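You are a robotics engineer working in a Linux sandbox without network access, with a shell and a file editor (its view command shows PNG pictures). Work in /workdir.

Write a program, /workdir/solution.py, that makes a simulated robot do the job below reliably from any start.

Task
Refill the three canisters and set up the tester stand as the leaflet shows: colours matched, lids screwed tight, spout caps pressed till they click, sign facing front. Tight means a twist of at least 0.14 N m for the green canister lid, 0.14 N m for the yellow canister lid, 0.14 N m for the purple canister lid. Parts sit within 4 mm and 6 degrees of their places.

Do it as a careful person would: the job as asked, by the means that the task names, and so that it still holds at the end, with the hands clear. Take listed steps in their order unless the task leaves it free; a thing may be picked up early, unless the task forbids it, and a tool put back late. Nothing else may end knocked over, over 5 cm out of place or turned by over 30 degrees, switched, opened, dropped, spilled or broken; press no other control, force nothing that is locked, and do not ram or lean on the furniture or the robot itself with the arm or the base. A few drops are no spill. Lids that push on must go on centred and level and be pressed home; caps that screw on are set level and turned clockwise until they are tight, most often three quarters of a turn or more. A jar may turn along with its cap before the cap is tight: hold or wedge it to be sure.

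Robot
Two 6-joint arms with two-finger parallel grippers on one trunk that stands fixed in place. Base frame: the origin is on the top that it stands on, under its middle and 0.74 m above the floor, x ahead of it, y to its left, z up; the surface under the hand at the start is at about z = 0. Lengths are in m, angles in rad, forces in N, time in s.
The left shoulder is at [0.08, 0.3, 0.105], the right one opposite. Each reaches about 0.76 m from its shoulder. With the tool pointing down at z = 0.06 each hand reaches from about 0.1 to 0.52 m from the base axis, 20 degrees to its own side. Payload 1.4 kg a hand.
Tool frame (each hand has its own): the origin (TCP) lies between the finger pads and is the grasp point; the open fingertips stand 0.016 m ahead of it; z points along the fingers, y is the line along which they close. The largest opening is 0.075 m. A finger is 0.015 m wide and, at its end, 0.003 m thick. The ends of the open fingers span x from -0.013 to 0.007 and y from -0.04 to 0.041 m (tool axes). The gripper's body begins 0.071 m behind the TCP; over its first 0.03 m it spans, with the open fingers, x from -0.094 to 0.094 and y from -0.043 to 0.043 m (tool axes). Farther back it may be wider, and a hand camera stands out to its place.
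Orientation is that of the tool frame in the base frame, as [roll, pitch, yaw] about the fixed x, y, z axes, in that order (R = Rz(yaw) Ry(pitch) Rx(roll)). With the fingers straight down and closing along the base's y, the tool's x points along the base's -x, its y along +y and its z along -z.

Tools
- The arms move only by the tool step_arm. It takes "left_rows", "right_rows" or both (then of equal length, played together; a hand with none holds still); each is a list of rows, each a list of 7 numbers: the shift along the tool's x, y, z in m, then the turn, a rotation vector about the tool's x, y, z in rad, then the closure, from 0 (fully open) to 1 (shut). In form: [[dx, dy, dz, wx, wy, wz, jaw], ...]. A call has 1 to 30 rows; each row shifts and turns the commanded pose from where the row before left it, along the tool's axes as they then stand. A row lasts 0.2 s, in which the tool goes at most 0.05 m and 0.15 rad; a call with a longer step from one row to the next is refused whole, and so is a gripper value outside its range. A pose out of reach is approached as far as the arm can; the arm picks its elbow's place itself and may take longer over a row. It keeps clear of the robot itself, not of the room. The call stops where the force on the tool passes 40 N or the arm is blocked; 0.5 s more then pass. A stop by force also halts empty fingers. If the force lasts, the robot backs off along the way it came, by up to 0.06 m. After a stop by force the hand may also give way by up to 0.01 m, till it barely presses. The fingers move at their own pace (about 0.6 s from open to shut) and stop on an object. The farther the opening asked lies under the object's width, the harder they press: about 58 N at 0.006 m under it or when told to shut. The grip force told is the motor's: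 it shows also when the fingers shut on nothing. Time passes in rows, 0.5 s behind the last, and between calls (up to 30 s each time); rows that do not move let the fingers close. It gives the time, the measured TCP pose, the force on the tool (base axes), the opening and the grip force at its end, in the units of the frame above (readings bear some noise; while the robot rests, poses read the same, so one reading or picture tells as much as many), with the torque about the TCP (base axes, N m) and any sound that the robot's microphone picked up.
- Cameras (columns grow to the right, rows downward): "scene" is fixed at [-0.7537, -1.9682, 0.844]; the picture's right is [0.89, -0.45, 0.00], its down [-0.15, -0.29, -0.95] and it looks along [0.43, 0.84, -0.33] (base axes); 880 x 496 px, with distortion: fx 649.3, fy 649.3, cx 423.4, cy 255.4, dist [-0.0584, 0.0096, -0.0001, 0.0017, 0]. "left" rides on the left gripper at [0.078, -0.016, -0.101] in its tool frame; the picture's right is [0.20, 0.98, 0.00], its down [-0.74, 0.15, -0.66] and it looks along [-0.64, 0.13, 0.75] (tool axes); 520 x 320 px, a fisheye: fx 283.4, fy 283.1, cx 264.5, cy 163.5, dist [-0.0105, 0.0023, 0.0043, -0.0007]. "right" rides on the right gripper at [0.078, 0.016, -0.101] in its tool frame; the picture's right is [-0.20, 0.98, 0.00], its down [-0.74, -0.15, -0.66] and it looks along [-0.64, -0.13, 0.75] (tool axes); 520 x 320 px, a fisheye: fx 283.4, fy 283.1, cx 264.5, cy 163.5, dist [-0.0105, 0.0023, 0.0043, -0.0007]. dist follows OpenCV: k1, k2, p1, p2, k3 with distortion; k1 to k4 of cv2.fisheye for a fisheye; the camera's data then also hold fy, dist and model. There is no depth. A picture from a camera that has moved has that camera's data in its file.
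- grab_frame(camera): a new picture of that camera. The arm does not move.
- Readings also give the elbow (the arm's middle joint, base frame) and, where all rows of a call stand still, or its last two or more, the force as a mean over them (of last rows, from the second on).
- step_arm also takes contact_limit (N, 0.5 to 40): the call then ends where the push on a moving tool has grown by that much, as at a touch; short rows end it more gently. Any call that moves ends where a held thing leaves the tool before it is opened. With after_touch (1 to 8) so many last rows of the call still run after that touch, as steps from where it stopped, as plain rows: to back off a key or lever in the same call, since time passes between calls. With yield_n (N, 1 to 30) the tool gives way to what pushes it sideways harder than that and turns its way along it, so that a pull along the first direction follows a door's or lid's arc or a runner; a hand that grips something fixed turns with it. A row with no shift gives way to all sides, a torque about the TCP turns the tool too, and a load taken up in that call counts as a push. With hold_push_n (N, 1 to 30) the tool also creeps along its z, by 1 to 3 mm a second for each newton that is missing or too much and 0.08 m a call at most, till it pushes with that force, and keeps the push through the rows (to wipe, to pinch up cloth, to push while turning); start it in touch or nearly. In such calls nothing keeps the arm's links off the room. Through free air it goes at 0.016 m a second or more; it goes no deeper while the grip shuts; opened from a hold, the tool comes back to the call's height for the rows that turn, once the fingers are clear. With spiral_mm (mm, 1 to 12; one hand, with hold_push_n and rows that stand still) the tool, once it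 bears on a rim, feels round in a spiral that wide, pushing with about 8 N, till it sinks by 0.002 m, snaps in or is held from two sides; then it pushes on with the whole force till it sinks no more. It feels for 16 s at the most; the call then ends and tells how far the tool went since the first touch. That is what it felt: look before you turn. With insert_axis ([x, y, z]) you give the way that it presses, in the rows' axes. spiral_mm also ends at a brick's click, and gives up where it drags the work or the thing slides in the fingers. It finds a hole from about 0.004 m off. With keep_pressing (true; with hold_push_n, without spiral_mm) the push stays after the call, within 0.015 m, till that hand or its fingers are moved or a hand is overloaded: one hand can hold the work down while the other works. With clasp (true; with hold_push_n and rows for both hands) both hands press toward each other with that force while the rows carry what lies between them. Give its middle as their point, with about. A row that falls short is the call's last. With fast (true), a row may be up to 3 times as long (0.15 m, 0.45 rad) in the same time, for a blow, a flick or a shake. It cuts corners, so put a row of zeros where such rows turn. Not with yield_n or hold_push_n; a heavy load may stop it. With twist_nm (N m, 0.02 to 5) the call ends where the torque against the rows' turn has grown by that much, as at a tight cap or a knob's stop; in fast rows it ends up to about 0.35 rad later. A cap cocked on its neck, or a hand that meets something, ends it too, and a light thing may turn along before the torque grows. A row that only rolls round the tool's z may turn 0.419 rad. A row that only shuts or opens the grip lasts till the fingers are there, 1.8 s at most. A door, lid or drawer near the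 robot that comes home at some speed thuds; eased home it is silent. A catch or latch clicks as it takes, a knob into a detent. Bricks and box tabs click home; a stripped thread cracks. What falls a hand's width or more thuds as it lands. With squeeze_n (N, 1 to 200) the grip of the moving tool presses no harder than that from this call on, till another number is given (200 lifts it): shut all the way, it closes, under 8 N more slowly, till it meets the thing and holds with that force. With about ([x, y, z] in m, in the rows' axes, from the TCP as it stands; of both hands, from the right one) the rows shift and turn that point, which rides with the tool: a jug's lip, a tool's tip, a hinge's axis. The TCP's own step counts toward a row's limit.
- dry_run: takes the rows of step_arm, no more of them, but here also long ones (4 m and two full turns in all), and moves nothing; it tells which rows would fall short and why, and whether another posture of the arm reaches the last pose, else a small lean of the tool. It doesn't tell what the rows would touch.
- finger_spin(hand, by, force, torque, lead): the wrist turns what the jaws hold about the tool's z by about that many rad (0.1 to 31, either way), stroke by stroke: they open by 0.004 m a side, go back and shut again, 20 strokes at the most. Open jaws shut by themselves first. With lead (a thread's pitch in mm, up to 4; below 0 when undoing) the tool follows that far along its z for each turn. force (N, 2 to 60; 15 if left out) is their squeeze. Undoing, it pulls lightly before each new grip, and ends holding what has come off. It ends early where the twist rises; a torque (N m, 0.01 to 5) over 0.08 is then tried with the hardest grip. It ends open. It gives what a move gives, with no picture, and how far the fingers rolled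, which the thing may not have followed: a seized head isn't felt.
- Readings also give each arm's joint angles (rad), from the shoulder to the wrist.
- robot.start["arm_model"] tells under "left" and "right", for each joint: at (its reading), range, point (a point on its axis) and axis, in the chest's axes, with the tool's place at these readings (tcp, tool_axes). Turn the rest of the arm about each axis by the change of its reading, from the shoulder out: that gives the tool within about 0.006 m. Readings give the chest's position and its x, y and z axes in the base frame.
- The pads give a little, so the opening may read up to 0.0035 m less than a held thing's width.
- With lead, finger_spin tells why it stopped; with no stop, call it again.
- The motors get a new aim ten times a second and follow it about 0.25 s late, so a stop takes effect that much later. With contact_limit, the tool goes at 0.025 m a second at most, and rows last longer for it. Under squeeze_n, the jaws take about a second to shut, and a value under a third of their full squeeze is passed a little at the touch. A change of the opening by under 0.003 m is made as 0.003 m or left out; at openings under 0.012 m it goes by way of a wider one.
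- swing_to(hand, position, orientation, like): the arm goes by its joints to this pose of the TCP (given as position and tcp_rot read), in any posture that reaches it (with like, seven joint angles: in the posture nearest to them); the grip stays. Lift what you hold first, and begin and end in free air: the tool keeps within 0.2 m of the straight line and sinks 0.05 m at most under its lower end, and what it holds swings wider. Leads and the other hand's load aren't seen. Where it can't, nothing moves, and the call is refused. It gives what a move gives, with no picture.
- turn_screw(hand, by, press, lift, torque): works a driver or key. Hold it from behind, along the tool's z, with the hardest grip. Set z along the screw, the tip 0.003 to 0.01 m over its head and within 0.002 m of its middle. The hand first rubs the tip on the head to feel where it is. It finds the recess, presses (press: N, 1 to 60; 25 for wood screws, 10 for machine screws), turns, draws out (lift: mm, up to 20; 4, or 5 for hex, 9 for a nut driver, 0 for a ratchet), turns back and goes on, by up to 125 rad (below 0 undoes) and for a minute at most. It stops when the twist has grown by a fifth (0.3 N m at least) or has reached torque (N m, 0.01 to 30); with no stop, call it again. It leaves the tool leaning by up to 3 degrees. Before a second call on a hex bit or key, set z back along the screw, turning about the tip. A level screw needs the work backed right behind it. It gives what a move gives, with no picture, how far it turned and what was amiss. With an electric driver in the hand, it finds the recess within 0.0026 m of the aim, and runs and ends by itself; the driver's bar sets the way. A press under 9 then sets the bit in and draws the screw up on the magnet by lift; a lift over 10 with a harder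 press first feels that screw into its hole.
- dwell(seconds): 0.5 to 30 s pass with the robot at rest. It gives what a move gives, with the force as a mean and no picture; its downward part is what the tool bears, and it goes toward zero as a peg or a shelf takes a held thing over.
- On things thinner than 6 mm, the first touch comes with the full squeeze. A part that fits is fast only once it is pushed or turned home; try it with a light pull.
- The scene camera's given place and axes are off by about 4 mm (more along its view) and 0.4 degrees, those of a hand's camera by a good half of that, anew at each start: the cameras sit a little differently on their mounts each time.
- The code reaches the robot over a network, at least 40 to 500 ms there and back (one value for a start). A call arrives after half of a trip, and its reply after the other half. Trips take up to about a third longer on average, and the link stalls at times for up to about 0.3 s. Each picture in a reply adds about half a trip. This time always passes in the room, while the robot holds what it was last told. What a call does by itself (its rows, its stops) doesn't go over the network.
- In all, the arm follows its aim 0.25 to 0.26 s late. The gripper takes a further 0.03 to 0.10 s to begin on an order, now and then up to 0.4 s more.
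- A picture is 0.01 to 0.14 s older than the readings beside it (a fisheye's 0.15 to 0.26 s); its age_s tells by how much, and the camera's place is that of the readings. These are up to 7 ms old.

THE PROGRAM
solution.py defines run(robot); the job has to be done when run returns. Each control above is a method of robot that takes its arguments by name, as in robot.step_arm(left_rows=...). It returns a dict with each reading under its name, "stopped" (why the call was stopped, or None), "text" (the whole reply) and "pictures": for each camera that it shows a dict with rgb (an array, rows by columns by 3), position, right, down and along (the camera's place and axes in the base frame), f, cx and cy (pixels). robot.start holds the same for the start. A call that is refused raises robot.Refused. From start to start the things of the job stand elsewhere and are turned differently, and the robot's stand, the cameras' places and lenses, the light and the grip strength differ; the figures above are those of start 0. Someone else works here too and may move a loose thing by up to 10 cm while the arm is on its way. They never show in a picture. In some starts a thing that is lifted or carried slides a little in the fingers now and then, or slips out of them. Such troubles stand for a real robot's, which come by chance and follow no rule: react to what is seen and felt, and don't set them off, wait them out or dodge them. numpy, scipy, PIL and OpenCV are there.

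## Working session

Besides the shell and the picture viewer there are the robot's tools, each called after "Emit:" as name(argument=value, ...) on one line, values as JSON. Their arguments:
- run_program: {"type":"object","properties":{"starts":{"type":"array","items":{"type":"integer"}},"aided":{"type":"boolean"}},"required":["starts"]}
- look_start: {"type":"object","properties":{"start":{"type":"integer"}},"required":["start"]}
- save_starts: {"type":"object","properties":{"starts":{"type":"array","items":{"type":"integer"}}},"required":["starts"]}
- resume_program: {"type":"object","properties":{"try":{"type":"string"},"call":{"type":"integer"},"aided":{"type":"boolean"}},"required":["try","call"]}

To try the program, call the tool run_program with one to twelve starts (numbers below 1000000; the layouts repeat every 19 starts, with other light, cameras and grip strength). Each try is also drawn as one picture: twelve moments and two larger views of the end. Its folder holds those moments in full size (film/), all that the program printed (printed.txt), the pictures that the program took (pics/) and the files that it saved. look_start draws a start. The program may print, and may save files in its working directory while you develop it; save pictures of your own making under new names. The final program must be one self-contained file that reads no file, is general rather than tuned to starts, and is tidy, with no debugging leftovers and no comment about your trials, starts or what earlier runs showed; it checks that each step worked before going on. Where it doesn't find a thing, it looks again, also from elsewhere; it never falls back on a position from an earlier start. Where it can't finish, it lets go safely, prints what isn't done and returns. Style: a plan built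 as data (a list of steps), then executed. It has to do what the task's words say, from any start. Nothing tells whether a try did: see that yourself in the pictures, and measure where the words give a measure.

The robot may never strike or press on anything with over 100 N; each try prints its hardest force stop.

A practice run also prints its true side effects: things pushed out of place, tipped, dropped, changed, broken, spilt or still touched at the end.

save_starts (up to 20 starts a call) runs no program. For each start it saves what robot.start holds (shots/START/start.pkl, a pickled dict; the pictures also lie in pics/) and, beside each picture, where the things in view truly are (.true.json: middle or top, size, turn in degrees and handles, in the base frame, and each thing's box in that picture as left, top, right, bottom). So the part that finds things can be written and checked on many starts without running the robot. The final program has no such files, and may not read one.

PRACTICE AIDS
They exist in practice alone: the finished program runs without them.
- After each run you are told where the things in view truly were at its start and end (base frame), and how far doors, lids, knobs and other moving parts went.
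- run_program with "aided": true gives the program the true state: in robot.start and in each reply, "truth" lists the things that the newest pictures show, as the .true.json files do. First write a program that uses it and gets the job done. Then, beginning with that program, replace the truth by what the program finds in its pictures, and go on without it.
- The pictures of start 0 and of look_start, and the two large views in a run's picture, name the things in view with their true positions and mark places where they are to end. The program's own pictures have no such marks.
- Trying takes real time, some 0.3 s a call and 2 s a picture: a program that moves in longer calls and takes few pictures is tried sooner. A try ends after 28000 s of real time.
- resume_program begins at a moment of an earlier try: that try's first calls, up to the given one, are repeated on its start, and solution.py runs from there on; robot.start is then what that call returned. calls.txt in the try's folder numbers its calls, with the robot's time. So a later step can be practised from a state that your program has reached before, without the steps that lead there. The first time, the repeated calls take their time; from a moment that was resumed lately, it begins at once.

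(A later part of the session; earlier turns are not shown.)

```bash
cd /workdir/dev; ls; wc -l src/*; cat src/1_head.py src/2_arm.py
```

```text
Cs.pkl
__pycache__
ba.pkl
ba.py
bot.py
build.sh
ck.py
cover.py
crop.py
dbg.py
dims.py
dz.py
e1.py
e2.py
e3.py
e4.py
errm.py
ev.py
ex.py
fin.py
fing.py
full.py
grip.py
harness.py
kin.py
kq.py
lay.py
lowf.py
ov.py
prof.py
rect.py
rs.py
sag.py
sheet.py
slides.py
sol.py
src
src_025
src_v38
st.py
sub.py
t1.py
t2.py
t3.py
t4.py
t5.py
t6.py
t7.py
t8.py
t9.py
tcap.py
tplan.py
tr.sh
troute.py
tscrew.py
tsign.py
views.py
vis0.py
xs.py
  289 src/1_head.py
  230 src/2_arm.py
  423 src/3_vision.py
  242 src/4_plan.py
  371 src/5_job.py
 1555 total
"""Refill the three wipes canisters and set up the tester stand as its leaflet shows.

The hand cameras find every part by fitting its outline to the edges in their pictures.
One Kalman filter holds the parts' poses together with the errors of both arms' readings,
so each picture also calibrates the arm that took it. The job is a list of steps, and each
step is checked by sight or feel before the next begins. Units are m, rad, N and s.
"""
import itertools
from collections import namedtuple

import cv2
import numpy as np
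from scipy.ndimage import binary_closing, minimum_filter1d
from scipy.spatial.distance import cdist
from scipy.spatial.transform import Rotation

COLOURS = ("green", "yellow", "purple")
UP = np.array([0.0, 0.0, 1.0])
HEADINGS = np.radians(np.arange(-180, 180, 15))


class Trouble(Exception):
    """An action did not work out; the step may be tried again."""


class NoRoute(Trouble):
    """The arm cannot get there without touching something."""


# ---------------------------------------------------------------- poses

def turn(vector):
    return cv2.Rodrigues(np.asarray(vector, float))[0]


def turn_vector(matrix):
    return Rotation.from_matrix(matrix).as_rotvec()


def pose(position=(0, 0, 0), axes=np.eye(3)):
    result = np.eye(4)
    result[:3, :3], result[:3, 3] = axes, position
    return result


def inverse(frame):
    return pose(-frame[:3, :3].T @ frame[:3, 3], frame[:3, :3].T)


def twist_pose(twist):
    return pose(twist[:3], turn(twist[3:]))


def adjoint(frame):
    """Takes a small shift and turn in the frame's own axes to the outer axes."""
    axes = frame[:3, :3]
    return np.block([[axes, np.cross(frame[:3, 3], axes.T).T], [np.zeros((3, 3)), axes]])


def apply(frame, points):
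    return np.asarray(points) @ frame[:3, :3].T + frame[:3, 3]


def shifted(frame, shift):
    return pose(frame[:3, 3] + shift, frame[:3, :3])


def turned(frame, vector, pivot):
    axes = turn(vector)
    return pose(pivot - axes @ pivot, axes) @ frame


def blend(first, second, share):
    swing = turn_vector(second[:3, :3] @ first[:3, :3].T)
    return pose(first[:3, 3] + share * (second[:3, 3] - first[:3, 3]), turn(share * swing) @ first[:3, :3])


def nearest_axes(columns):
    left, _, right = np.linalg.svd(np.array(columns, float).T)
    return left @ right


def tool_axes(heading, lean):
    """Fingers down, leaning towards the heading and closing across it."""
    return turn(UP * heading) @ turn([0, -lean, 0]) @ np.diag([-1.0, 1.0, -1.0])


def lean_of(frame):
    """The angle between a frame's z and the vertical."""
    return float(np.arccos(np.clip(frame[2, 2], -1, 1)))


def length(vector):
    return float(np.linalg.norm(vector))


# ---------------------------------------------------------------- the parts' shapes
# Each has its origin under its middle, with z up. An edge's shade names what lies on its
# inner side: a colour, "own" for the part's colour, "light", "dark" or "any".

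Tube = namedtuple("Tube", "y inner outer bottom top")
Box = namedtuple("Box", "low high")
Circle = namedtuple("Circle", "y radius z outward upward shade")
Flank = namedtuple("Flank", "radius bottom top shade")
Line = namedtuple("Line", "start end inward facing shade")
Shape = namedtuple("Shape", "solids edges width height colour_z")

RING_Y = {"green": 0.095, "yellow": 0.0, "purple": -0.095}
PLATE_Z, RING_Z, SLOT_X, RAIL_Z, BLOCK_SLOT_Z = 0.006, 0.03, -0.066, 0.0153, 0.005
SIGN_END = 0.075


def rectangle(x0, x1, y, z, sense, shade, facing=0):
    """Four level edges. With facing, each counts only from its outer (1) or inner (-1) side."""
    sides = [((x0, -y), (x0, y), (1, 0)), ((x1, -y), (x1, y), (-1, 0)),
             ((x0, y), (x1, y), (0, -1)), ((x0, -y), (x1, -y), (0, 1))]
    return [Line((*a, z), (*b, z), (sense * u, sense * v, 0), (-facing * u, -facing * v, 0) if facing else UP, shade)
            for a, b, (u, v) in sides]


def stand_shape():
    solids = [Box((-0.078, -0.145, 0), (0.039, 0.145, PLATE_Z)),
              Box((SLOT_X - 0.006, -0.08, 0), (SLOT_X + 0.006, 0.08, RAIL_Z))]
    edges = (rectangle(-0.0775, 0.0391, 0.1444, PLATE_Z, 1, "dark", -1) + rectangle(-0.0775, 0.0391, 0.1444, 0, 1, "dark", 1)
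             + rectangle(SLOT_X - 0.006, SLOT_X + 0.006, 0.0796, RAIL_Z, 1, "light")
             + rectangle(SLOT_X - 0.0019, SLOT_X + 0.0019, 0.0755, RAIL_Z, -1, "light"))
    for colour, y in RING_Y.items():
        solids.append(Tube(y, 0.0282, 0.032, 0, RING_Z - 0.0005))
        edges += [Circle(y, 0.032, RING_Z, -1, 0, colour), Circle(y, 0.0276, RING_Z - 0.002, 1, 0, colour),
                  Circle(y, 0.032, PLATE_Z, 0, 1, colour), Circle(y, 0.0277, PLATE_Z, 0, 1, colour)]
    return Shape(solids, edges, 0.29, RING_Z, 0.02)


def sign_shape():
    """A thin red board along y, with its printed face towards -x."""
    x, y, z = 0.0015, SIGN_END, 0.045
    edges = []
    for end in (-y, y):
        edges += [Line((-x, 0, z), (-x, end, z), (1, 0, 0), UP, "own"), Line((x, 0, z), (x, end, z), (-1, 0, 0), (-1, 0, 0), "own"),
                  Line((-x, end, z), (x, end, z), (0, -np.sign(end), 0), (-1, 0, 0), "own")]
    for side, shade in ((1, "own"), (-1, "any")):
        for end in (-y, y):
            edges += [Line((side * x, 0, 0), (side * x, end, 0), (-side, 0, 1), (side, 0, 0), shade),
                      Line((side * x, end, 0), (side * x, end, z), (0, -np.sign(end), 0), (side, 0, 0), shade)]
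    return Shape([Box((-x, -y, 0), (x, y, z))], edges, 2 * x, z, 0.035)


def fingers_shape():
    """The edges of the open fingers that their own camera sees, in the tool frame."""
    edges = []
    for side in (-1, 1):
        edges.append(Line((-0.0088, side * 0.0375, 0.012), (-0.0389, side * 0.0375, -0.03), (1, 0, 0), (1, 0, 0), "dark"))
        edges += [Line((0.0076, side * y0, z0), (0.0076, side * y1, z1), (0, -side, 0), (1, 0, 0), "dark")
                  for y0, z0, y1, z1 in ((0.0396, 0.012, 0.0426, -0.005), (0.0434, -0.012, 0.0549, -0.04))]
    return Shape([], edges, 0, 0, 0.1)


SHAPES = {
    "fingers": fingers_shape(),
    "stand": stand_shape(),
    "sign": sign_shape(),
    "block": Shape([Box((-0.016, -0.05, 0), (0.016, 0.05, 0.015))], [], 0.032, 0.015, 0),
    "canister": Shape([Tube(0, 0.0238, 0.0262, 0, 0.099)],
                      [Circle(0, 0.0264, 0.0003, 0, 1, "light"), Circle(0, 0.0266, 0.0106, 0, 1, "own"),
                       Circle(0, 0.0267, 0.0814, 0, -1, "own"), Flank(0.0268, 0.015, 0.077, "own"),
                       Circle(0, 0.0268, 0.0999, -1, 0, "light"), Circle(0, 0.0232, 0.0989, 1, 0, "light")], 0.053, 0.1, 0.046),
    "roll": Shape([Tube(0, 0, 0.0212, 0, 0.0816), Tube(0, 0, 0.005, 0, 0.101)],
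                  [Circle(0, 0.0219, 0.0157, 0, 1, "own"), Circle(0, 0.0219, 0.0543, 0, -1, "own"), Flank(0.022, 0.019, 0.051, "own"),
                   Flank(0.022, 0.057, 0.079, "any"), Circle(0, 0.0211, 0.0815, -1, 0, "light")], 0.044, 0.101, 0.035),
    "lid": Shape([Tube(0, 0.009, 0.0306, 0, 0.0167), Tube(0, 0.009, 0.012, 0, 0.023)],
                 [Circle(0, 0.0307, 0, 0, 1, "own"), Circle(0, 0.0307, 0.0168, -1, 0, "own"),
                  Circle(0, 0.0088, 0.023, 1, 0, "own")], 0.0612, 0.023, 0.012),
    "cap": Shape([Tube(0, 0, 0.0163, 0, 0.013)],
                 [Circle(0, 0.0163, 0.0003, 0, 1, "own"), Circle(0, 0.0164, 0.013, -1, 0, "own")], 0.0326, 0.014, 0.009),
}


def sample_edge(edge, eye):
    """Points on an edge as seen from the eye, with its direction and the way to its inner side."""
    if isinstance(edge, Circle):
        angles = np.linspace(0, 2 * np.pi, 48 if edge.radius > 0.01 else 20, endpoint=False)
        out = np.c_[np.cos(angles), np.sin(angles), 0 * angles]
        return out * edge.radius + [0, edge.y, edge.z], np.cross(UP, out), out * edge.outward + UP * edge.upward
    if isinstance(edge, Flank):
        spread = np.arccos(min(1, edge.radius / max(length(eye[:2]), 1e-6)))
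        angles = np.arctan2(eye[1], eye[0]) + np.repeat([-spread, spread], 12)
        out = np.c_[np.cos(angles), np.sin(angles), 0 * angles]
        return out * edge.radius + np.outer(np.tile(np.linspace(edge.bottom, edge.top, 12), 2), UP), out * 0 + UP, -out
    run = np.subtract(edge.end, edge.start)
    count = int(np.clip(length(run) / 0.003, 2, 24))
    points = edge.start + np.outer((np.arange(count) + 0.5) / count, run)
    if np.dot(eye - edge.start, edge.facing) < 0:
        points = points[:0]
    return points, points * 0 + run / length(run), points * 0 + edge.inward


def hides(solid, eye, points, grow):
    """Which points the solid, grown by so much, hides from the eye."""
    ray = points - eye
    ray[np.abs(ray) < 1e-9] = 1e-9
    if isinstance(solid, Box):
        ends = np.array([(np.array(solid.low) - grow - eye) / ray, (np.array(solid.high) + grow - eye) / ray])
        return np.maximum(ends.min(0).max(1), 0) < np.minimum(ends.max(0).min(1), 1)
    ends = np.clip((np.array([[solid.bottom - grow], [solid.top + grow]]) - eye[2]) / ray[:, 2], 0, 1)
    first, last = ends.min(0), ends.max(0)
    start, ray = eye[:2] - [0, solid.y], ray[:, :2]
    closest = np.clip(-(ray @ start) / (ray ** 2).sum(1), first, last)
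    radii = np.linalg.norm(start + np.array([first, closest, last])[..., None] * ray, axis=2)
    return (last > first) & (radii[1] < solid.outer + grow) & (radii.max(0) > solid.inner - grow)


def distance_to(solid, points):
    if isinstance(solid, Box):
        outside = np.maximum(solid.low - points, points - solid.high)
    else:
        outside = np.stack([np.hypot(points[..., 0], points[..., 1] - solid.y) - solid.outer,
                            np.maximum(solid.bottom - points[..., 2], points[..., 2] - solid.top)], -1)
    return np.linalg.norm(np.maximum(outside, 0), axis=-1) + np.minimum(outside.max(-1), 0)


def surface_points(solid):
    if isinstance(solid, Box):
        return np.array(list(itertools.product(*map(np.linspace, solid.low, solid.high, (2, 9, 3)))))
    angles = np.linspace(0, 2 * np.pi, 10, endpoint=False)
    return np.array([[radius * np.cos(a), solid.y + radius * np.sin(a), z] for z in np.linspace(solid.bottom, solid.top, 4)
                     for radius, a in [(0, 0), *itertools.product([solid.outer], angles)]])


class Seat(namedtuple("Seat", "support place entry mouth released")):
    """Where a part is to rest on its support, and at what heights over that it comes in, meets the mouth and is released."""

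    def pose(self, above=0.0):
        return self.support.pose @ self.place @ pose(UP * above) if self.support else shifted(self.place, UP * above)

    def release(self):
        return self.pose(self.released)

    def height(self, part):
        return (part.pose - self.pose())[2, 3]

    def has_taken(self, part):
        """Whether the part is so far into the mouth that it may be released."""
        x, y, z = (part.pose - self.release())[:3, 3]
        return np.hypot(x, y) < 0.006 and z < max(0.003, 0.35 * (self.mouth - self.released))


class Part:
    """A thing on the bench. While an arm holds it, its place is told in that tool's frame."""

    def __init__(self, kind, colour=None):
        self.kind, self.colour, self.shape = kind, colour, SHAPES[kind]
        self.name = f"{colour} {kind}" if colour in COLOURS else kind
        self.place = None
        self.lost_at = np.array([0.3, 0, 0])
        self.seat = None
        self.handled = False
        self.missed = False
        self.holder = None
        self.support = None
        self.states = None

    @property
    def pose(self):
        return self.holder.tool @ self.place if self.holder else self.place

    @property
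    def hidden(self):
        """A roll in its canister and a cap on its lid show no outline of their own."""
        return bool(self.support) and self.kind in ("roll", "cap")

    @property
    def position(self):
        return self.pose[:3, 3]

    @property
    def fallen(self):
        return lean_of(self.pose) > 0.8

    @property
    def frame(self):
        """The pose, but without its turn if that makes no difference to a grip."""
        return self.pose if self.kind == "sign" or self.fallen else pose(self.position)

    def lying(self, spot, heading):
        """The pose of a canister or roll on its side at this spot of the bench."""
        axes = turn(UP * heading) @ turn([0, np.pi / 2, 0])
        return pose(spot + UP * self.shape.width / 2, axes) @ pose(-UP * self.shape.colour_z)


# ---------------------------------------------------------------- the arms

JOINTS = [0, 1, 3, 4, 5, 6]
SQUARE = np.array([0, 0, 1, 1, 1, 0]) * np.pi / 2
STIFFNESS = np.array([80, 80, 80, 10, 10, 10])
LEAST_BEND = 0.56
OPEN_GAP = 0.075
# A finger's sections, in the tool frame: z, its two ends in x, and its thickness.
FINGER = [(0.016, -0.007, 0.0075, 0.003), (0.0, -0.018, 0.0075, 0.005), (-0.015, -0.029, 0.008, 0.008),
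          (-0.03, -0.041, 0.008, 0.014), (-0.045, -0.062, 0.008, 0.023), (-0.06, -0.095, 0.008, 0.029)]
PAD = np.array([-0.001, 0.0, 0.008])
# An arm's errors: joint offsets, play in the joints, and the poses of its base and its tool.
OFFSETS, PLAY, BASE, TOOL = (slice(6 * i, 6 * i + 6) for i in range(4))
PLAY_SPREAD = 0.0022
ERROR_SPREAD = np.repeat([0.025, PLAY_SPREAD, 0.007, 0.015, 0.005, 0.01], [6, 6, 3, 3, 3, 3])


def finger_points(gap, side, count=2):
    return np.array([[x, side * (gap / 2 + y), z] for z, back, front, thickness in FINGER
                     for x in np.linspace(back, front, count) for y in (0, thickness)])


class Arm:
    """One arm: its kinematics, its calibration and the calls that move it."""

    def __init__(self, link, side):
        self.link, self.side = link, side
        start = link.reading
        model, chest = start["arm_model"][side], np.array(start["chest position"])
        self.limits = np.array(model["range"])[JOINTS]
        self.limits[2, 0] = LEAST_BEND
        self.zero = np.array(model["at"])[JOINTS]
        self.pivots = np.array(model["point"])[JOINTS] + chest
        self.axes = np.array([axis / length(axis) for axis in np.array(model["axis"])[JOINTS]])
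        self.tip = pose(model["tcp"] + chest, nearest_axes(model["tool_axes"]))
        self.tip, self.pivots, self.axes = self.chain(SQUARE)
        self.zero = SQUARE
        tool = pose(self.read("position"), Rotation.from_euler("xyz", self.read("tcp_rot")).as_matrix())
        camera = start["pictures"][side]
        self.mount = inverse(tool) @ pose(camera["position"], nearest_axes([camera[k] for k in ("right", "down", "along")]))
        self.mount_checked = False
        self.errors = np.zeros(len(ERROR_SPREAD))
        self.states = None
        self.seen_at = self.joints
        self.aim = self.told
        self.jaw = 0.0
        self.load = None

    def read(self, name):
        return self.link.reading[f"{self.side}_{name}"]

    @property
    def joints(self):
        return np.array(self.read("joint angles"))[JOINTS]

    @property
    def gap(self):
        return self.read("finger_gap")

    @property
    def told(self):
        """The tool's pose by the bare readings."""
        return self.chain(self.joints)[0]

    @property
    def tool(self):
        return self.true_tool(self.joints)

    @property
    def camera(self):
        return self.tool @ self.mount

    def chain(self, joints):
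        """The uncalibrated tool pose, and a point on each joint's axis with its direction."""
        frame, pivots, axes = np.eye(4), [], []
        for pivot, axis, angle in zip(self.pivots, self.axes, joints - self.zero):
            pivots.append(apply(frame, pivot))
            axes.append(frame[:3, :3] @ axis)
            frame = frame @ turned(np.eye(4), axis * angle, pivot)
        return frame @ self.tip, np.array(pivots), np.array(axes)

    def base_error(self):
        return pose(self.pivots[0]) @ twist_pose(self.errors[BASE]) @ pose(-self.pivots[0])

    def true_tool(self, joints):
        frame = self.chain(joints + self.errors[OFFSETS] + self.errors[PLAY])[0]
        return self.base_error() @ frame @ twist_pose(self.errors[TOOL])

    def error_twists(self):
        """How each error moves the hand, as twists in the base frame."""
        _, pivots, axes = self.chain(self.joints + self.errors[OFFSETS])
        joints = adjoint(self.base_error()) @ np.vstack([np.cross(pivots, axes).T, axes.T])
        return np.hstack([joints, joints, adjoint(pose(self.pivots[0])), adjoint(self.tool)])

    def solve(self, tool, margin=0.02):
        """The joint readings that put the tool truly at this pose, or None."""
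        frame = inverse(self.base_error()) @ tool @ inverse(twist_pose(self.errors[TOOL])) @ inverse(self.tip)
        base, shoulder, elbow, wrist = self.pivots[:4]
        hub = np.array([*self.pivots[5, :2], self.pivots[4, 2]])
        centre = apply(frame, hub) - base
        heading = np.arctan2(centre[1], centre[0])
        rest = turn(-UP * heading) @ frame[:3, :3]
        pitch = np.arctan2(rest[0, 2], rest[2, 2])
        reach = turn(-UP * heading) @ centre + base - turn([0, pitch, 0]) @ (hub - wrist) - shoulder
        upper, fore = length(elbow - shoulder), length(wrist - elbow)
        cosine = (reach @ reach - upper ** 2 - fore ** 2) / (2 * upper * fore)
        if abs(cosine) > 0.98:
            return None
        bend = np.arccos(cosine)
        lift = np.arctan2(reach[0], reach[2]) - np.arctan2(fore * np.sin(bend), upper + fore * cosine)
        bend -= np.arctan2((wrist - elbow)[0], (wrist - elbow)[2])
        joints = SQUARE - self.errors[OFFSETS] - self.errors[PLAY] + [
            heading * self.axes[0, 2], lift, bend, pitch - lift - bend,
            np.arcsin(np.clip(-rest[1, 2], -1, 1)) * self.axes[4, 0], np.arctan2(rest[1, 0], rest[1, 1]) * self.axes[5, 2]]
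        inside = (joints > self.limits[:, 0] + margin) & (joints < self.limits[:, 1] - margin)
        return joints if inside.all() and abs(joints[4] - SQUARE[4]) < 1.3 else None

    def hand_balls(self, gap):
        """Balls (x, y, z, radius) that cover the fingers, gripper and camera, in the tool frame."""
        points = np.vstack([finger_points(gap, side, 6) for side in (-1, 1)]
                           + [list(itertools.product(np.linspace(-0.098, 0.01, 6), np.linspace(-0.045, 0.045, 5), [-0.063, -0.09]))])
        lens = self.mount[:3, 3]
        balls = [[*(lens + [0.009, 0, -0.011]), 0.021], [0.04, lens[1] / 2, -0.12, 0.012], [0.01, 0, -0.123, 0.012]]
        balls += [[-0.044, 0, z, 0.032] for z in (-0.11, -0.145, -0.18)]
        return np.vstack([np.c_[points, np.zeros(len(points))], balls])

    def link_balls(self, joints):
        """Balls along the base and upper arm, and along the forearm and wrist."""
        _, pivots, axes = self.chain(joints + self.errors[OFFSETS])
        near = [[*self.pivots[0, :2], 0.04, 0.055]] + [[*p, 0.042] for p in np.linspace(pivots[1], pivots[2], 8)]
        far = [[*p, 0.04] for p in np.linspace(pivots[2], pivots[3], 7)]
        far.append([*(pivots[4] + 0.02 * axes[4] * self.axes[4, 0]), 0.042])
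        return np.array(near), np.array(far)

    def body_balls(self):
        hand = self.hand_balls(self.gap)
        return np.vstack([np.c_[apply(self.tool, hand[:, :3]), hand[:, 3]], *self.link_balls(self.joints)])

    def strain(self, joints):
        """A cost for a posture that is twisted or close to a joint's end."""
        slack = np.minimum(joints - self.limits[:, 0], self.limits[:, 1] - joints)
        twisted = 0.08 * joints[5] ** 2 + 0.8 * (joints[4] - SQUARE[4]) ** 2 + 10 * max(0, abs(joints[0]) - 1.5)
        return twisted + (np.clip(1 - slack / 0.25, 0, None) ** 2).sum()

    def play(self, aims, **options):
        """Send the aim through these uncalibrated poses. Only a contact that was asked for may stop it."""
        rows, start = [], self.aim
        for aim in aims:
            step = inverse(self.aim) @ aim
            count = int(max(length(step[:3, 3]) / 0.048, length(turn_vector(step[:3, :3])) / 0.145)) + 1
            for stop in [blend(self.aim, aim, (i + 1) / count) for i in range(count)]:
                step = inverse(self.aim) @ stop
                rows.append([*map(float, step[:3, 3]), *map(float, turn_vector(step[:3, :3])), float(self.jaw)])
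                self.aim = stop
        for first in range(0, len(rows), 30):
            reply = self.link.call("step_arm", **{f"{self.side}_rows": rows[first:first + 30]}, **options)
            stopped = reply["stopped"] or "out of reach" in reply["text"] and "stopped at the end of its reach"
            if stopped and "as was asked" in stopped:
                line, way = ((frame - start)[:3, 3] for frame in (self.aim, self.told))
                self.aim = blend(start, self.aim, np.clip(way @ line / (line @ line), 0, 1))
                return
            if stopped:
                self.aim = self.told
                raise Trouble(f"the {self.side} arm was {stopped}")

    def travel(self, path):
        """Follow joint waypoints through free air. There the tool comes to rest near its aim, which keeps that from drifting."""
        self.play([self.chain(joints)[0] for joints in path])
        self.aim = blend(self.aim, self.told, 0.25)

    def aim_for(self, tool, force=0.0):
        """Where to aim so that the soft joints keep the tool at a true pose while its pads press down so hard."""
        joints = self.solve(tool, -0.2)
        if joints is None:
            raise Trouble(f"the {self.side} arm cannot reach there")
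        _, pivots, axes = self.chain(joints + self.errors[OFFSETS])
        return self.chain(joints - force * np.cross(axes, apply(tool, PAD) - pivots)[:, 2] / STIFFNESS)[0]

    def move(self, tools, **options):
        """Go through these true poses, keeping the aim's present lead over the tool."""
        lead = inverse(self.told) @ self.aim
        self.play([self.aim_for(tool) @ lead for tool in tools], **options)

    def press(self, tools, force):
        """Go through these true poses with no lead but what presses down so hard."""
        self.play([self.aim_for(tool, force) for tool in tools])

    def steer(self, tool, within, slack=0.0):
        """Close in on a pose by the joints' readings. The tool may stay too low by the slack."""
        for _ in range(2):
            goal = shifted(tool, UP * np.clip((self.tool - tool)[2, 3], -slack, 0))
            miss = inverse(self.tool) @ goal
            if length(miss[:3, 3]) > within or length(turn_vector(miss[:3, :3])) > 12 * within:
                self.move([goal])

    def rise(self, height):
        """Go straight up. At the end of its reach the arm also draws back, or rises less."""
        tool = self.tool
        inward = (self.pivots[0] - tool[:3, 3]) * [1, 1, 0]
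        for up, back in itertools.product((1, 0.7, 0.4), (0, 0.3, 0.6)):
            goal = shifted(tool, height * (up * UP + back * inward / length(inward)))
            if self.solve(goal, 0.04) is not None:
                return self.move([goal])

    def set_gap(self, gap, **options):
        self.jaw = float(np.clip(1 - gap / OPEN_GAP, 0, 1))
        self.play([self.aim], **options)

    def grips(self, part):
        width = part.shape.width
        return -min(0.005, 0.7 * width) < self.gap - width < 0.004 and self.read("grip_force") > 2


class Link:
    """The calls to the robot, with the newest readings and whether something was heard to snap in."""

    def __init__(self, robot):
        self.robot, self.reading = robot, dict(robot.start)
        self.snapped = False

    def call(self, name, **arguments):
        try:
            reply = getattr(self.robot, name)(**arguments)
        except self.robot.Refused as refusal:
            raise Trouble(f"{name} was refused: {refusal}") from None
        self.reading.update(reply)
        self.snapped |= any(sound in reply["text"] for sound in ("snap", "click"))
        return reply
```

```bash
cd /workdir/dev; cat src/4_plan.py
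```

```text
# ---------------------------------------------------------------- where the arms can go

# How a part is held: the pads' height over its base, the gaps to come and to leave with, the
# squeeze, and what it costs to lean the hand.
Grip = namedtuple("Grip", "height coming leaving squeeze lean_cost")
GRIPS = {"canister": Grip(0.075, 0.075, 0.067, 18, 1.5), "roll": Grip(0.075, 0.072, 0.058, 14, 1.5),
         "lid": Grip(0.0095, 0.075, 0.075, 20, 4), "cap": Grip(0.0105, 0.055, 0.047, 14, 4),
         "sign": Grip(0.043, 0.04, 0.017, 40, 20)}
# A way to take or leave a part: the tool's pose there, how far above that it hovers first, and the gap.
Reach = namedtuple("Reach", "cost arm tool hover gap")
LEANS = np.radians([0, 10, -10, 20, -20, 30, -30, 38])
TUCKED = np.array([0, -0.45, 1.35, 1.1, np.pi / 2, 0])
POLE = Tube(0, 0, 0.05, 0, 0.8)
NO_WAY, RELAY_COST = 1000.0, 6.0


def hover_over(part):
    """How far above its grip the hand passes over a part."""
    return part.shape.height + 0.035 - GRIPS[part.kind].height


def grips_on(part, place, lean):
    """Tool poses with this lean that hold the part when it is at this place."""
    point = apply(place, UP * GRIPS[part.kind].height)
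    headings = HEADINGS
    if part.kind == "sign" or lean_of(place) > 1:
        x, y, _ = place[:3, 1 if part.kind == "sign" else 2]
        headings = np.arctan2(y, x) + np.array([0, np.pi])
    return [pose(point, tool_axes(heading, lean)) @ pose(-PAD) for heading in headings]


def presses_on(part, lean):
    """Tool poses with this lean that set the lowest edge of the shut fingertips on the middle of the part's top."""
    top, edge = apply(part.pose, UP * part.shape.height), np.array([0.007 * np.sign(lean), 0, FINGER[0][0]])
    return [pose(top, tool_axes(heading, lean)) @ pose(-edge) for heading in HEADINGS]


class Planner:
    """Chooses grips and routes that keep clear of all that is known."""

    def __init__(self, world):
        self.world = world
        self.tried = []

    def room(self, balls):
        """The distances from the bench, the left wall, the leaflet's side of the bench and the pole."""
        bare = self.world.votes > 0
        ys = GRID[0, :, 1]
        wall = max(ys[bare.sum(0) > 15].max(initial=0) - 0.03, 0.42)
        depth = bare[GRID[:, 0, 0] >= LEAFLET_X].sum(0)
        front = LEAFLET_X + CELL * np.maximum(minimum_filter1d(depth, 5) - 1.5, 0)
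        x, y, z, radius = balls.T
        ahead = np.minimum(np.interp(y, ys, front) + LEAFLET_SLOPE * z, 0.73) - x
        ahead = np.where(x < 0.7, np.maximum(ahead, z - 0.28), ahead)
        return [(distance - radius).min() for distance in (z, wall - y, ahead, distance_to(POLE, balls[:, :3]))]

    def clearances(self, arm, postures, gap, load=None, ignore=()):
        """How near the arm comes to each thing in these postures. `load` is a part and its place in the hand."""
        hand = arm.hand_balls(gap)
        if load:
            points = apply(load[1], np.vstack([surface_points(solid) for solid in load[0].shape.solids]))
            hand = np.vstack([hand, np.c_[points, np.zeros(len(points))]])
        balls, own = [], []
        for joints in postures:
            near, far = arm.link_balls(joints)
            moved = np.c_[apply(arm.true_tool(joints), hand[:, :3]), hand[:, 3]]
            own.append(gap_between(moved, near))
            balls += [moved, far, near[2:]]
        balls = np.vstack(balls)
        result = self.room(balls) + [min(own)]
        for part in self.world.known():
            if part not in ignore and not part.holder:
                local = apply(inverse(part.pose), balls[:, :3])
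                result += [(distance_to(solid, local) - balls[:, 3]).min() for solid in part.shape.solids]
        for other in self.world.arms:
            if other is not arm and other not in ignore:
                result.append(gap_between(balls, other.body_balls()) - 0.015)
        return np.array(result)

    def route(self, arm, goal):
        """Joint waypoints to the goal by way of raised postures, short and with room to spare."""
        start, load = arm.joints, arm.load and (arm.load, arm.load.place)
        at_ends = self.clearances(arm, [start, goal], arm.gap, load)
        ways = [(joint_path([start, *corners, goal]), corners) for corners in itertools.product(raised(arm, start), raised(arm, goal))]
        best_cost, best = NO_WAY, None
        for path, corners in sorted(ways, key=lambda way: len(way[0])):
            cost = 0.02 * len(path)
            if cost < best_cost:
                cost += crowding(self.clearances(arm, joint_path(corners), arm.gap, load), 0.03)
            if cost < best_cost:
                room = self.clearances(arm, path, arm.gap, load)
                room = room[room < at_ends - 0.003 - 0.1 * np.abs(at_ends)]
                cost += 3 * crowding(room, 0.025)
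                if cost < best_cost and room.min(initial=1) > 0.005:
                    best_cost, best = cost, path[1:]
        if best is None:
            raise NoRoute(f"no clear route for the {arm.side} arm")
        return best

    def best_reach(self, arm, tools, hover, gap, load=None, ignore=(), strict=True):
        """The tool pose, of these, that is easiest on the joints, has most room and is unlike those tried before."""
        options, ignore = [], [*ignore, *self.world.arms]
        for tool in tools:
            postures = [arm.solve(shifted(tool, UP * share * hover), 0.07 * strict) for share in (0, 1)]
            if postures[0] is not None and postures[1] is not None:
                repeats = sum(length((tool - old)[:3] * [1, 1, 1, 20]) < 0.7 for old in self.tried)
                options.append((max(arm.strain(joints) for joints in postures) + repeats, postures, tool))
        best = Reach(NO_WAY, arm, None, hover, gap)
        for strain, (low, high), tool in sorted(options, key=lambda option: option[0]):
            if strain >= best.cost:
                break
            room = np.minimum(self.clearances(arm, [low, (low + high) / 2], gap, ignore=ignore),
                              self.clearances(arm, [high], gap, load, ignore))
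            cost = strain + 3 * crowding(room[1:], 0.02)
            if room.min() > (0 if strict else -0.004) and cost < best.cost:
                best = best._replace(cost=cost, tool=tool)
        return best

    def to_leave(self, arm, part, held, seat, strict=True):
        """How to bring a part that is held so to its seat."""
        yaws = [0] if part.kind == "sign" else HEADINGS
        tools = [seat.release() @ pose(axes=turn(UP * yaw)) @ inverse(held) for yaw in yaws]
        ignore = [part, seat.support] if part.kind == "cap" else [part]
        return self.best_reach(arm, tools, seat.entry - seat.released, GRIPS[part.kind].leaving, (part, held), ignore, strict)

    def to_touch(self, part, tools_for, hover, gap):
        """Either arm's way to one of the poses that `tools_for` gives, with the least lean that will do."""
        for lean in LEANS:
            reaches = [self.best_reach(arm, tools_for(lean), hover, gap, ignore=[part]) for arm in self.world.arms]
            best = min(reaches, key=lambda reach: reach.cost)
            if best.tool is not None:
                return best
        raise Trouble(f"no room to get at the {part.name}")

    def transfer(self, part, place, seat):
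        """The cheapest way for one arm to take the part at that place, counting the way to leave it."""
        grip, best = GRIPS[part.kind], Reach(NO_WAY, None, None, 0, 0)
        gap = grip.leaving if lean_of(place) > 1 else grip.coming
        for lean, arm in itertools.product(LEANS, self.world.arms):
            tools = grips_on(part, place, lean)
            for alike in [tools] if len(tools) > 2 else [[tool] for tool in tools]:
                cost = abs(lean) * grip.lean_cost
                if cost < best.cost:
                    take = self.best_reach(arm, alike, hover_over(part), gap, ignore=[part])
                    if cost + take.cost < best.cost:
                        cost += take.cost + self.to_leave(arm, part, inverse(take.tool) @ place, seat).cost
                        best = min(best, take._replace(cost=cost), key=lambda reach: reach.cost)
        return best

    def free_spots(self, part):
        """Seats on bare bench between the arms, the roomiest first."""
        room = cv2.distanceTransform(binary_closing(self.world.votes > 0).astype(np.uint8), cv2.DIST_L2, 5) * CELL
        for other in self.world.known():
            if other is not part:
                local = apply(inverse(other.pose), GRID + UP * 0.01)
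                room = np.min([room] + [distance_to(solid, local) for solid in other.shape.solids], axis=0)
        merit = np.minimum(room, 0.1) - 0.15 * np.linalg.norm(GRID - [0.28, 0, 0], axis=2) - (room < 0.055)
        spots = []
        while len(spots) < 6 and merit.max() > -0.5:
            spot = GRID[np.unravel_index(merit.argmax(), merit.shape)]
            merit[np.linalg.norm(GRID - spot, axis=2) < 0.07] = -1
            spots.append(Seat(None, pose(spot), 0.03, 0.018, 0))
        return spots

    def first_leg(self, part, seat):
        """How to take the part, and where to: its seat, or a spot where the other arm takes over."""
        direct = self.transfer(part, part.pose, seat)
        best = direct.cost, direct, seat
        if direct.cost > RELAY_COST and part.kind != "sign":
            for spot in self.free_spots(part):
                second = self.transfer(part, spot.pose(), seat)
                if second.cost < min(best[0], direct.cost - 2):
                    first = self.transfer(part, part.pose, spot)
                    best = min(best, (max(first.cost, second.cost) + 2, first, spot), key=lambda leg: leg[0])
                if best[0] < RELAY_COST:
                    break
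        if best[0] >= NO_WAY:
            raise Trouble(f"no way to bring the {part.name} to its place")
        return best[1:]

    def to_right(self, part):
        """How to take a fallen part, and where to: upright, or laid where there is room to lean the hand for that."""
        def cheapest(place, seats):
            return min(((self.transfer(part, place, seat), seat) for seat in seats), key=lambda leg: leg[0].cost)

        spots = self.free_spots(part)
        best = cheapest(part.pose, spots)
        for spot, heading in itertools.product(spots, HEADINGS[::3]):
            if best[0].cost < RELAY_COST:
                break
            laid = spot._replace(place=part.lying(spot.place[:3, 3], heading))
            first = self.transfer(part, part.pose, laid)
            if first.cost < best[0].cost and cheapest(laid.place, spots[:3])[0].cost < RELAY_COST - 2:
                best = first, laid
        if best[0].cost >= NO_WAY:
            raise Trouble(f"no way to stand the {part.name} up")
        return best

    def stroke(self, lid):
        """The arm and the tool poses that turn the lid farthest clockwise in one grip, and at which of them to come down."""
        options = []
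        ignore = [part for part in self.world.parts if part.colour == lid.colour and part.kind != "cap"] + self.world.arms
        for lean, arm in itertools.product(LEANS[[0, 1, 3]], self.world.arms):
            run, entries = [], []
            for tool in 2 * grips_on(lid, pose(lid.position), lean)[::-1]:
                joints = arm.solve(tool, 0.06)
                if joints is None or self.clearances(arm, [joints], OPEN_GAP, ignore=ignore).min() < 0.004:
                    run, entries = [], []
                    continue
                if arm.solve(shifted(tool, UP * hover_over(lid)), 0.04) is not None:
                    entries = entries + [len(run)]
                run = run + [tool]
                if entries and len(run) > 6:
                    options.append((len(run) - 15 * lean, arm, run, entries[0]))
        if not options:
            raise Trouble(f"no room to turn the {lid.name}")
        return max(options, key=lambda option: option[0])[1:]


def crowding(clearances, wanted):
    return (np.clip(1 - clearances / wanted, 0, None) ** 2).sum()


def gap_between(first, second):
    return (cdist(first[:, :3], second[:, :3]) - first[:, 3:] - second[:, 3]).min()


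def raised(arm, joints):
    """This posture, and others with the hand straight above it or the arm tucked up."""
    above = [arm.solve(shifted(arm.true_tool(joints), UP * rise)) for rise in (0.04, 0.08, 0.13)]
    tucked = [joints + share * (TUCKED - joints) * [0, 1, 1, 1, 1, 0] for share in (0, 0.2, 0.45, 1)]
    return tucked + [posture for posture in above if posture is not None]


def joint_path(corners):
    path = [corners[0]]
    for corner in corners[1:]:
        count = int(np.ceil(length((corner - path[-1]) * [1.3, 1.3, 1.2, 0.8, 0.7, 0.7]) / 0.1))
        path += list(np.linspace(path[-1], corner, count + 1)[1:])
    return path
```

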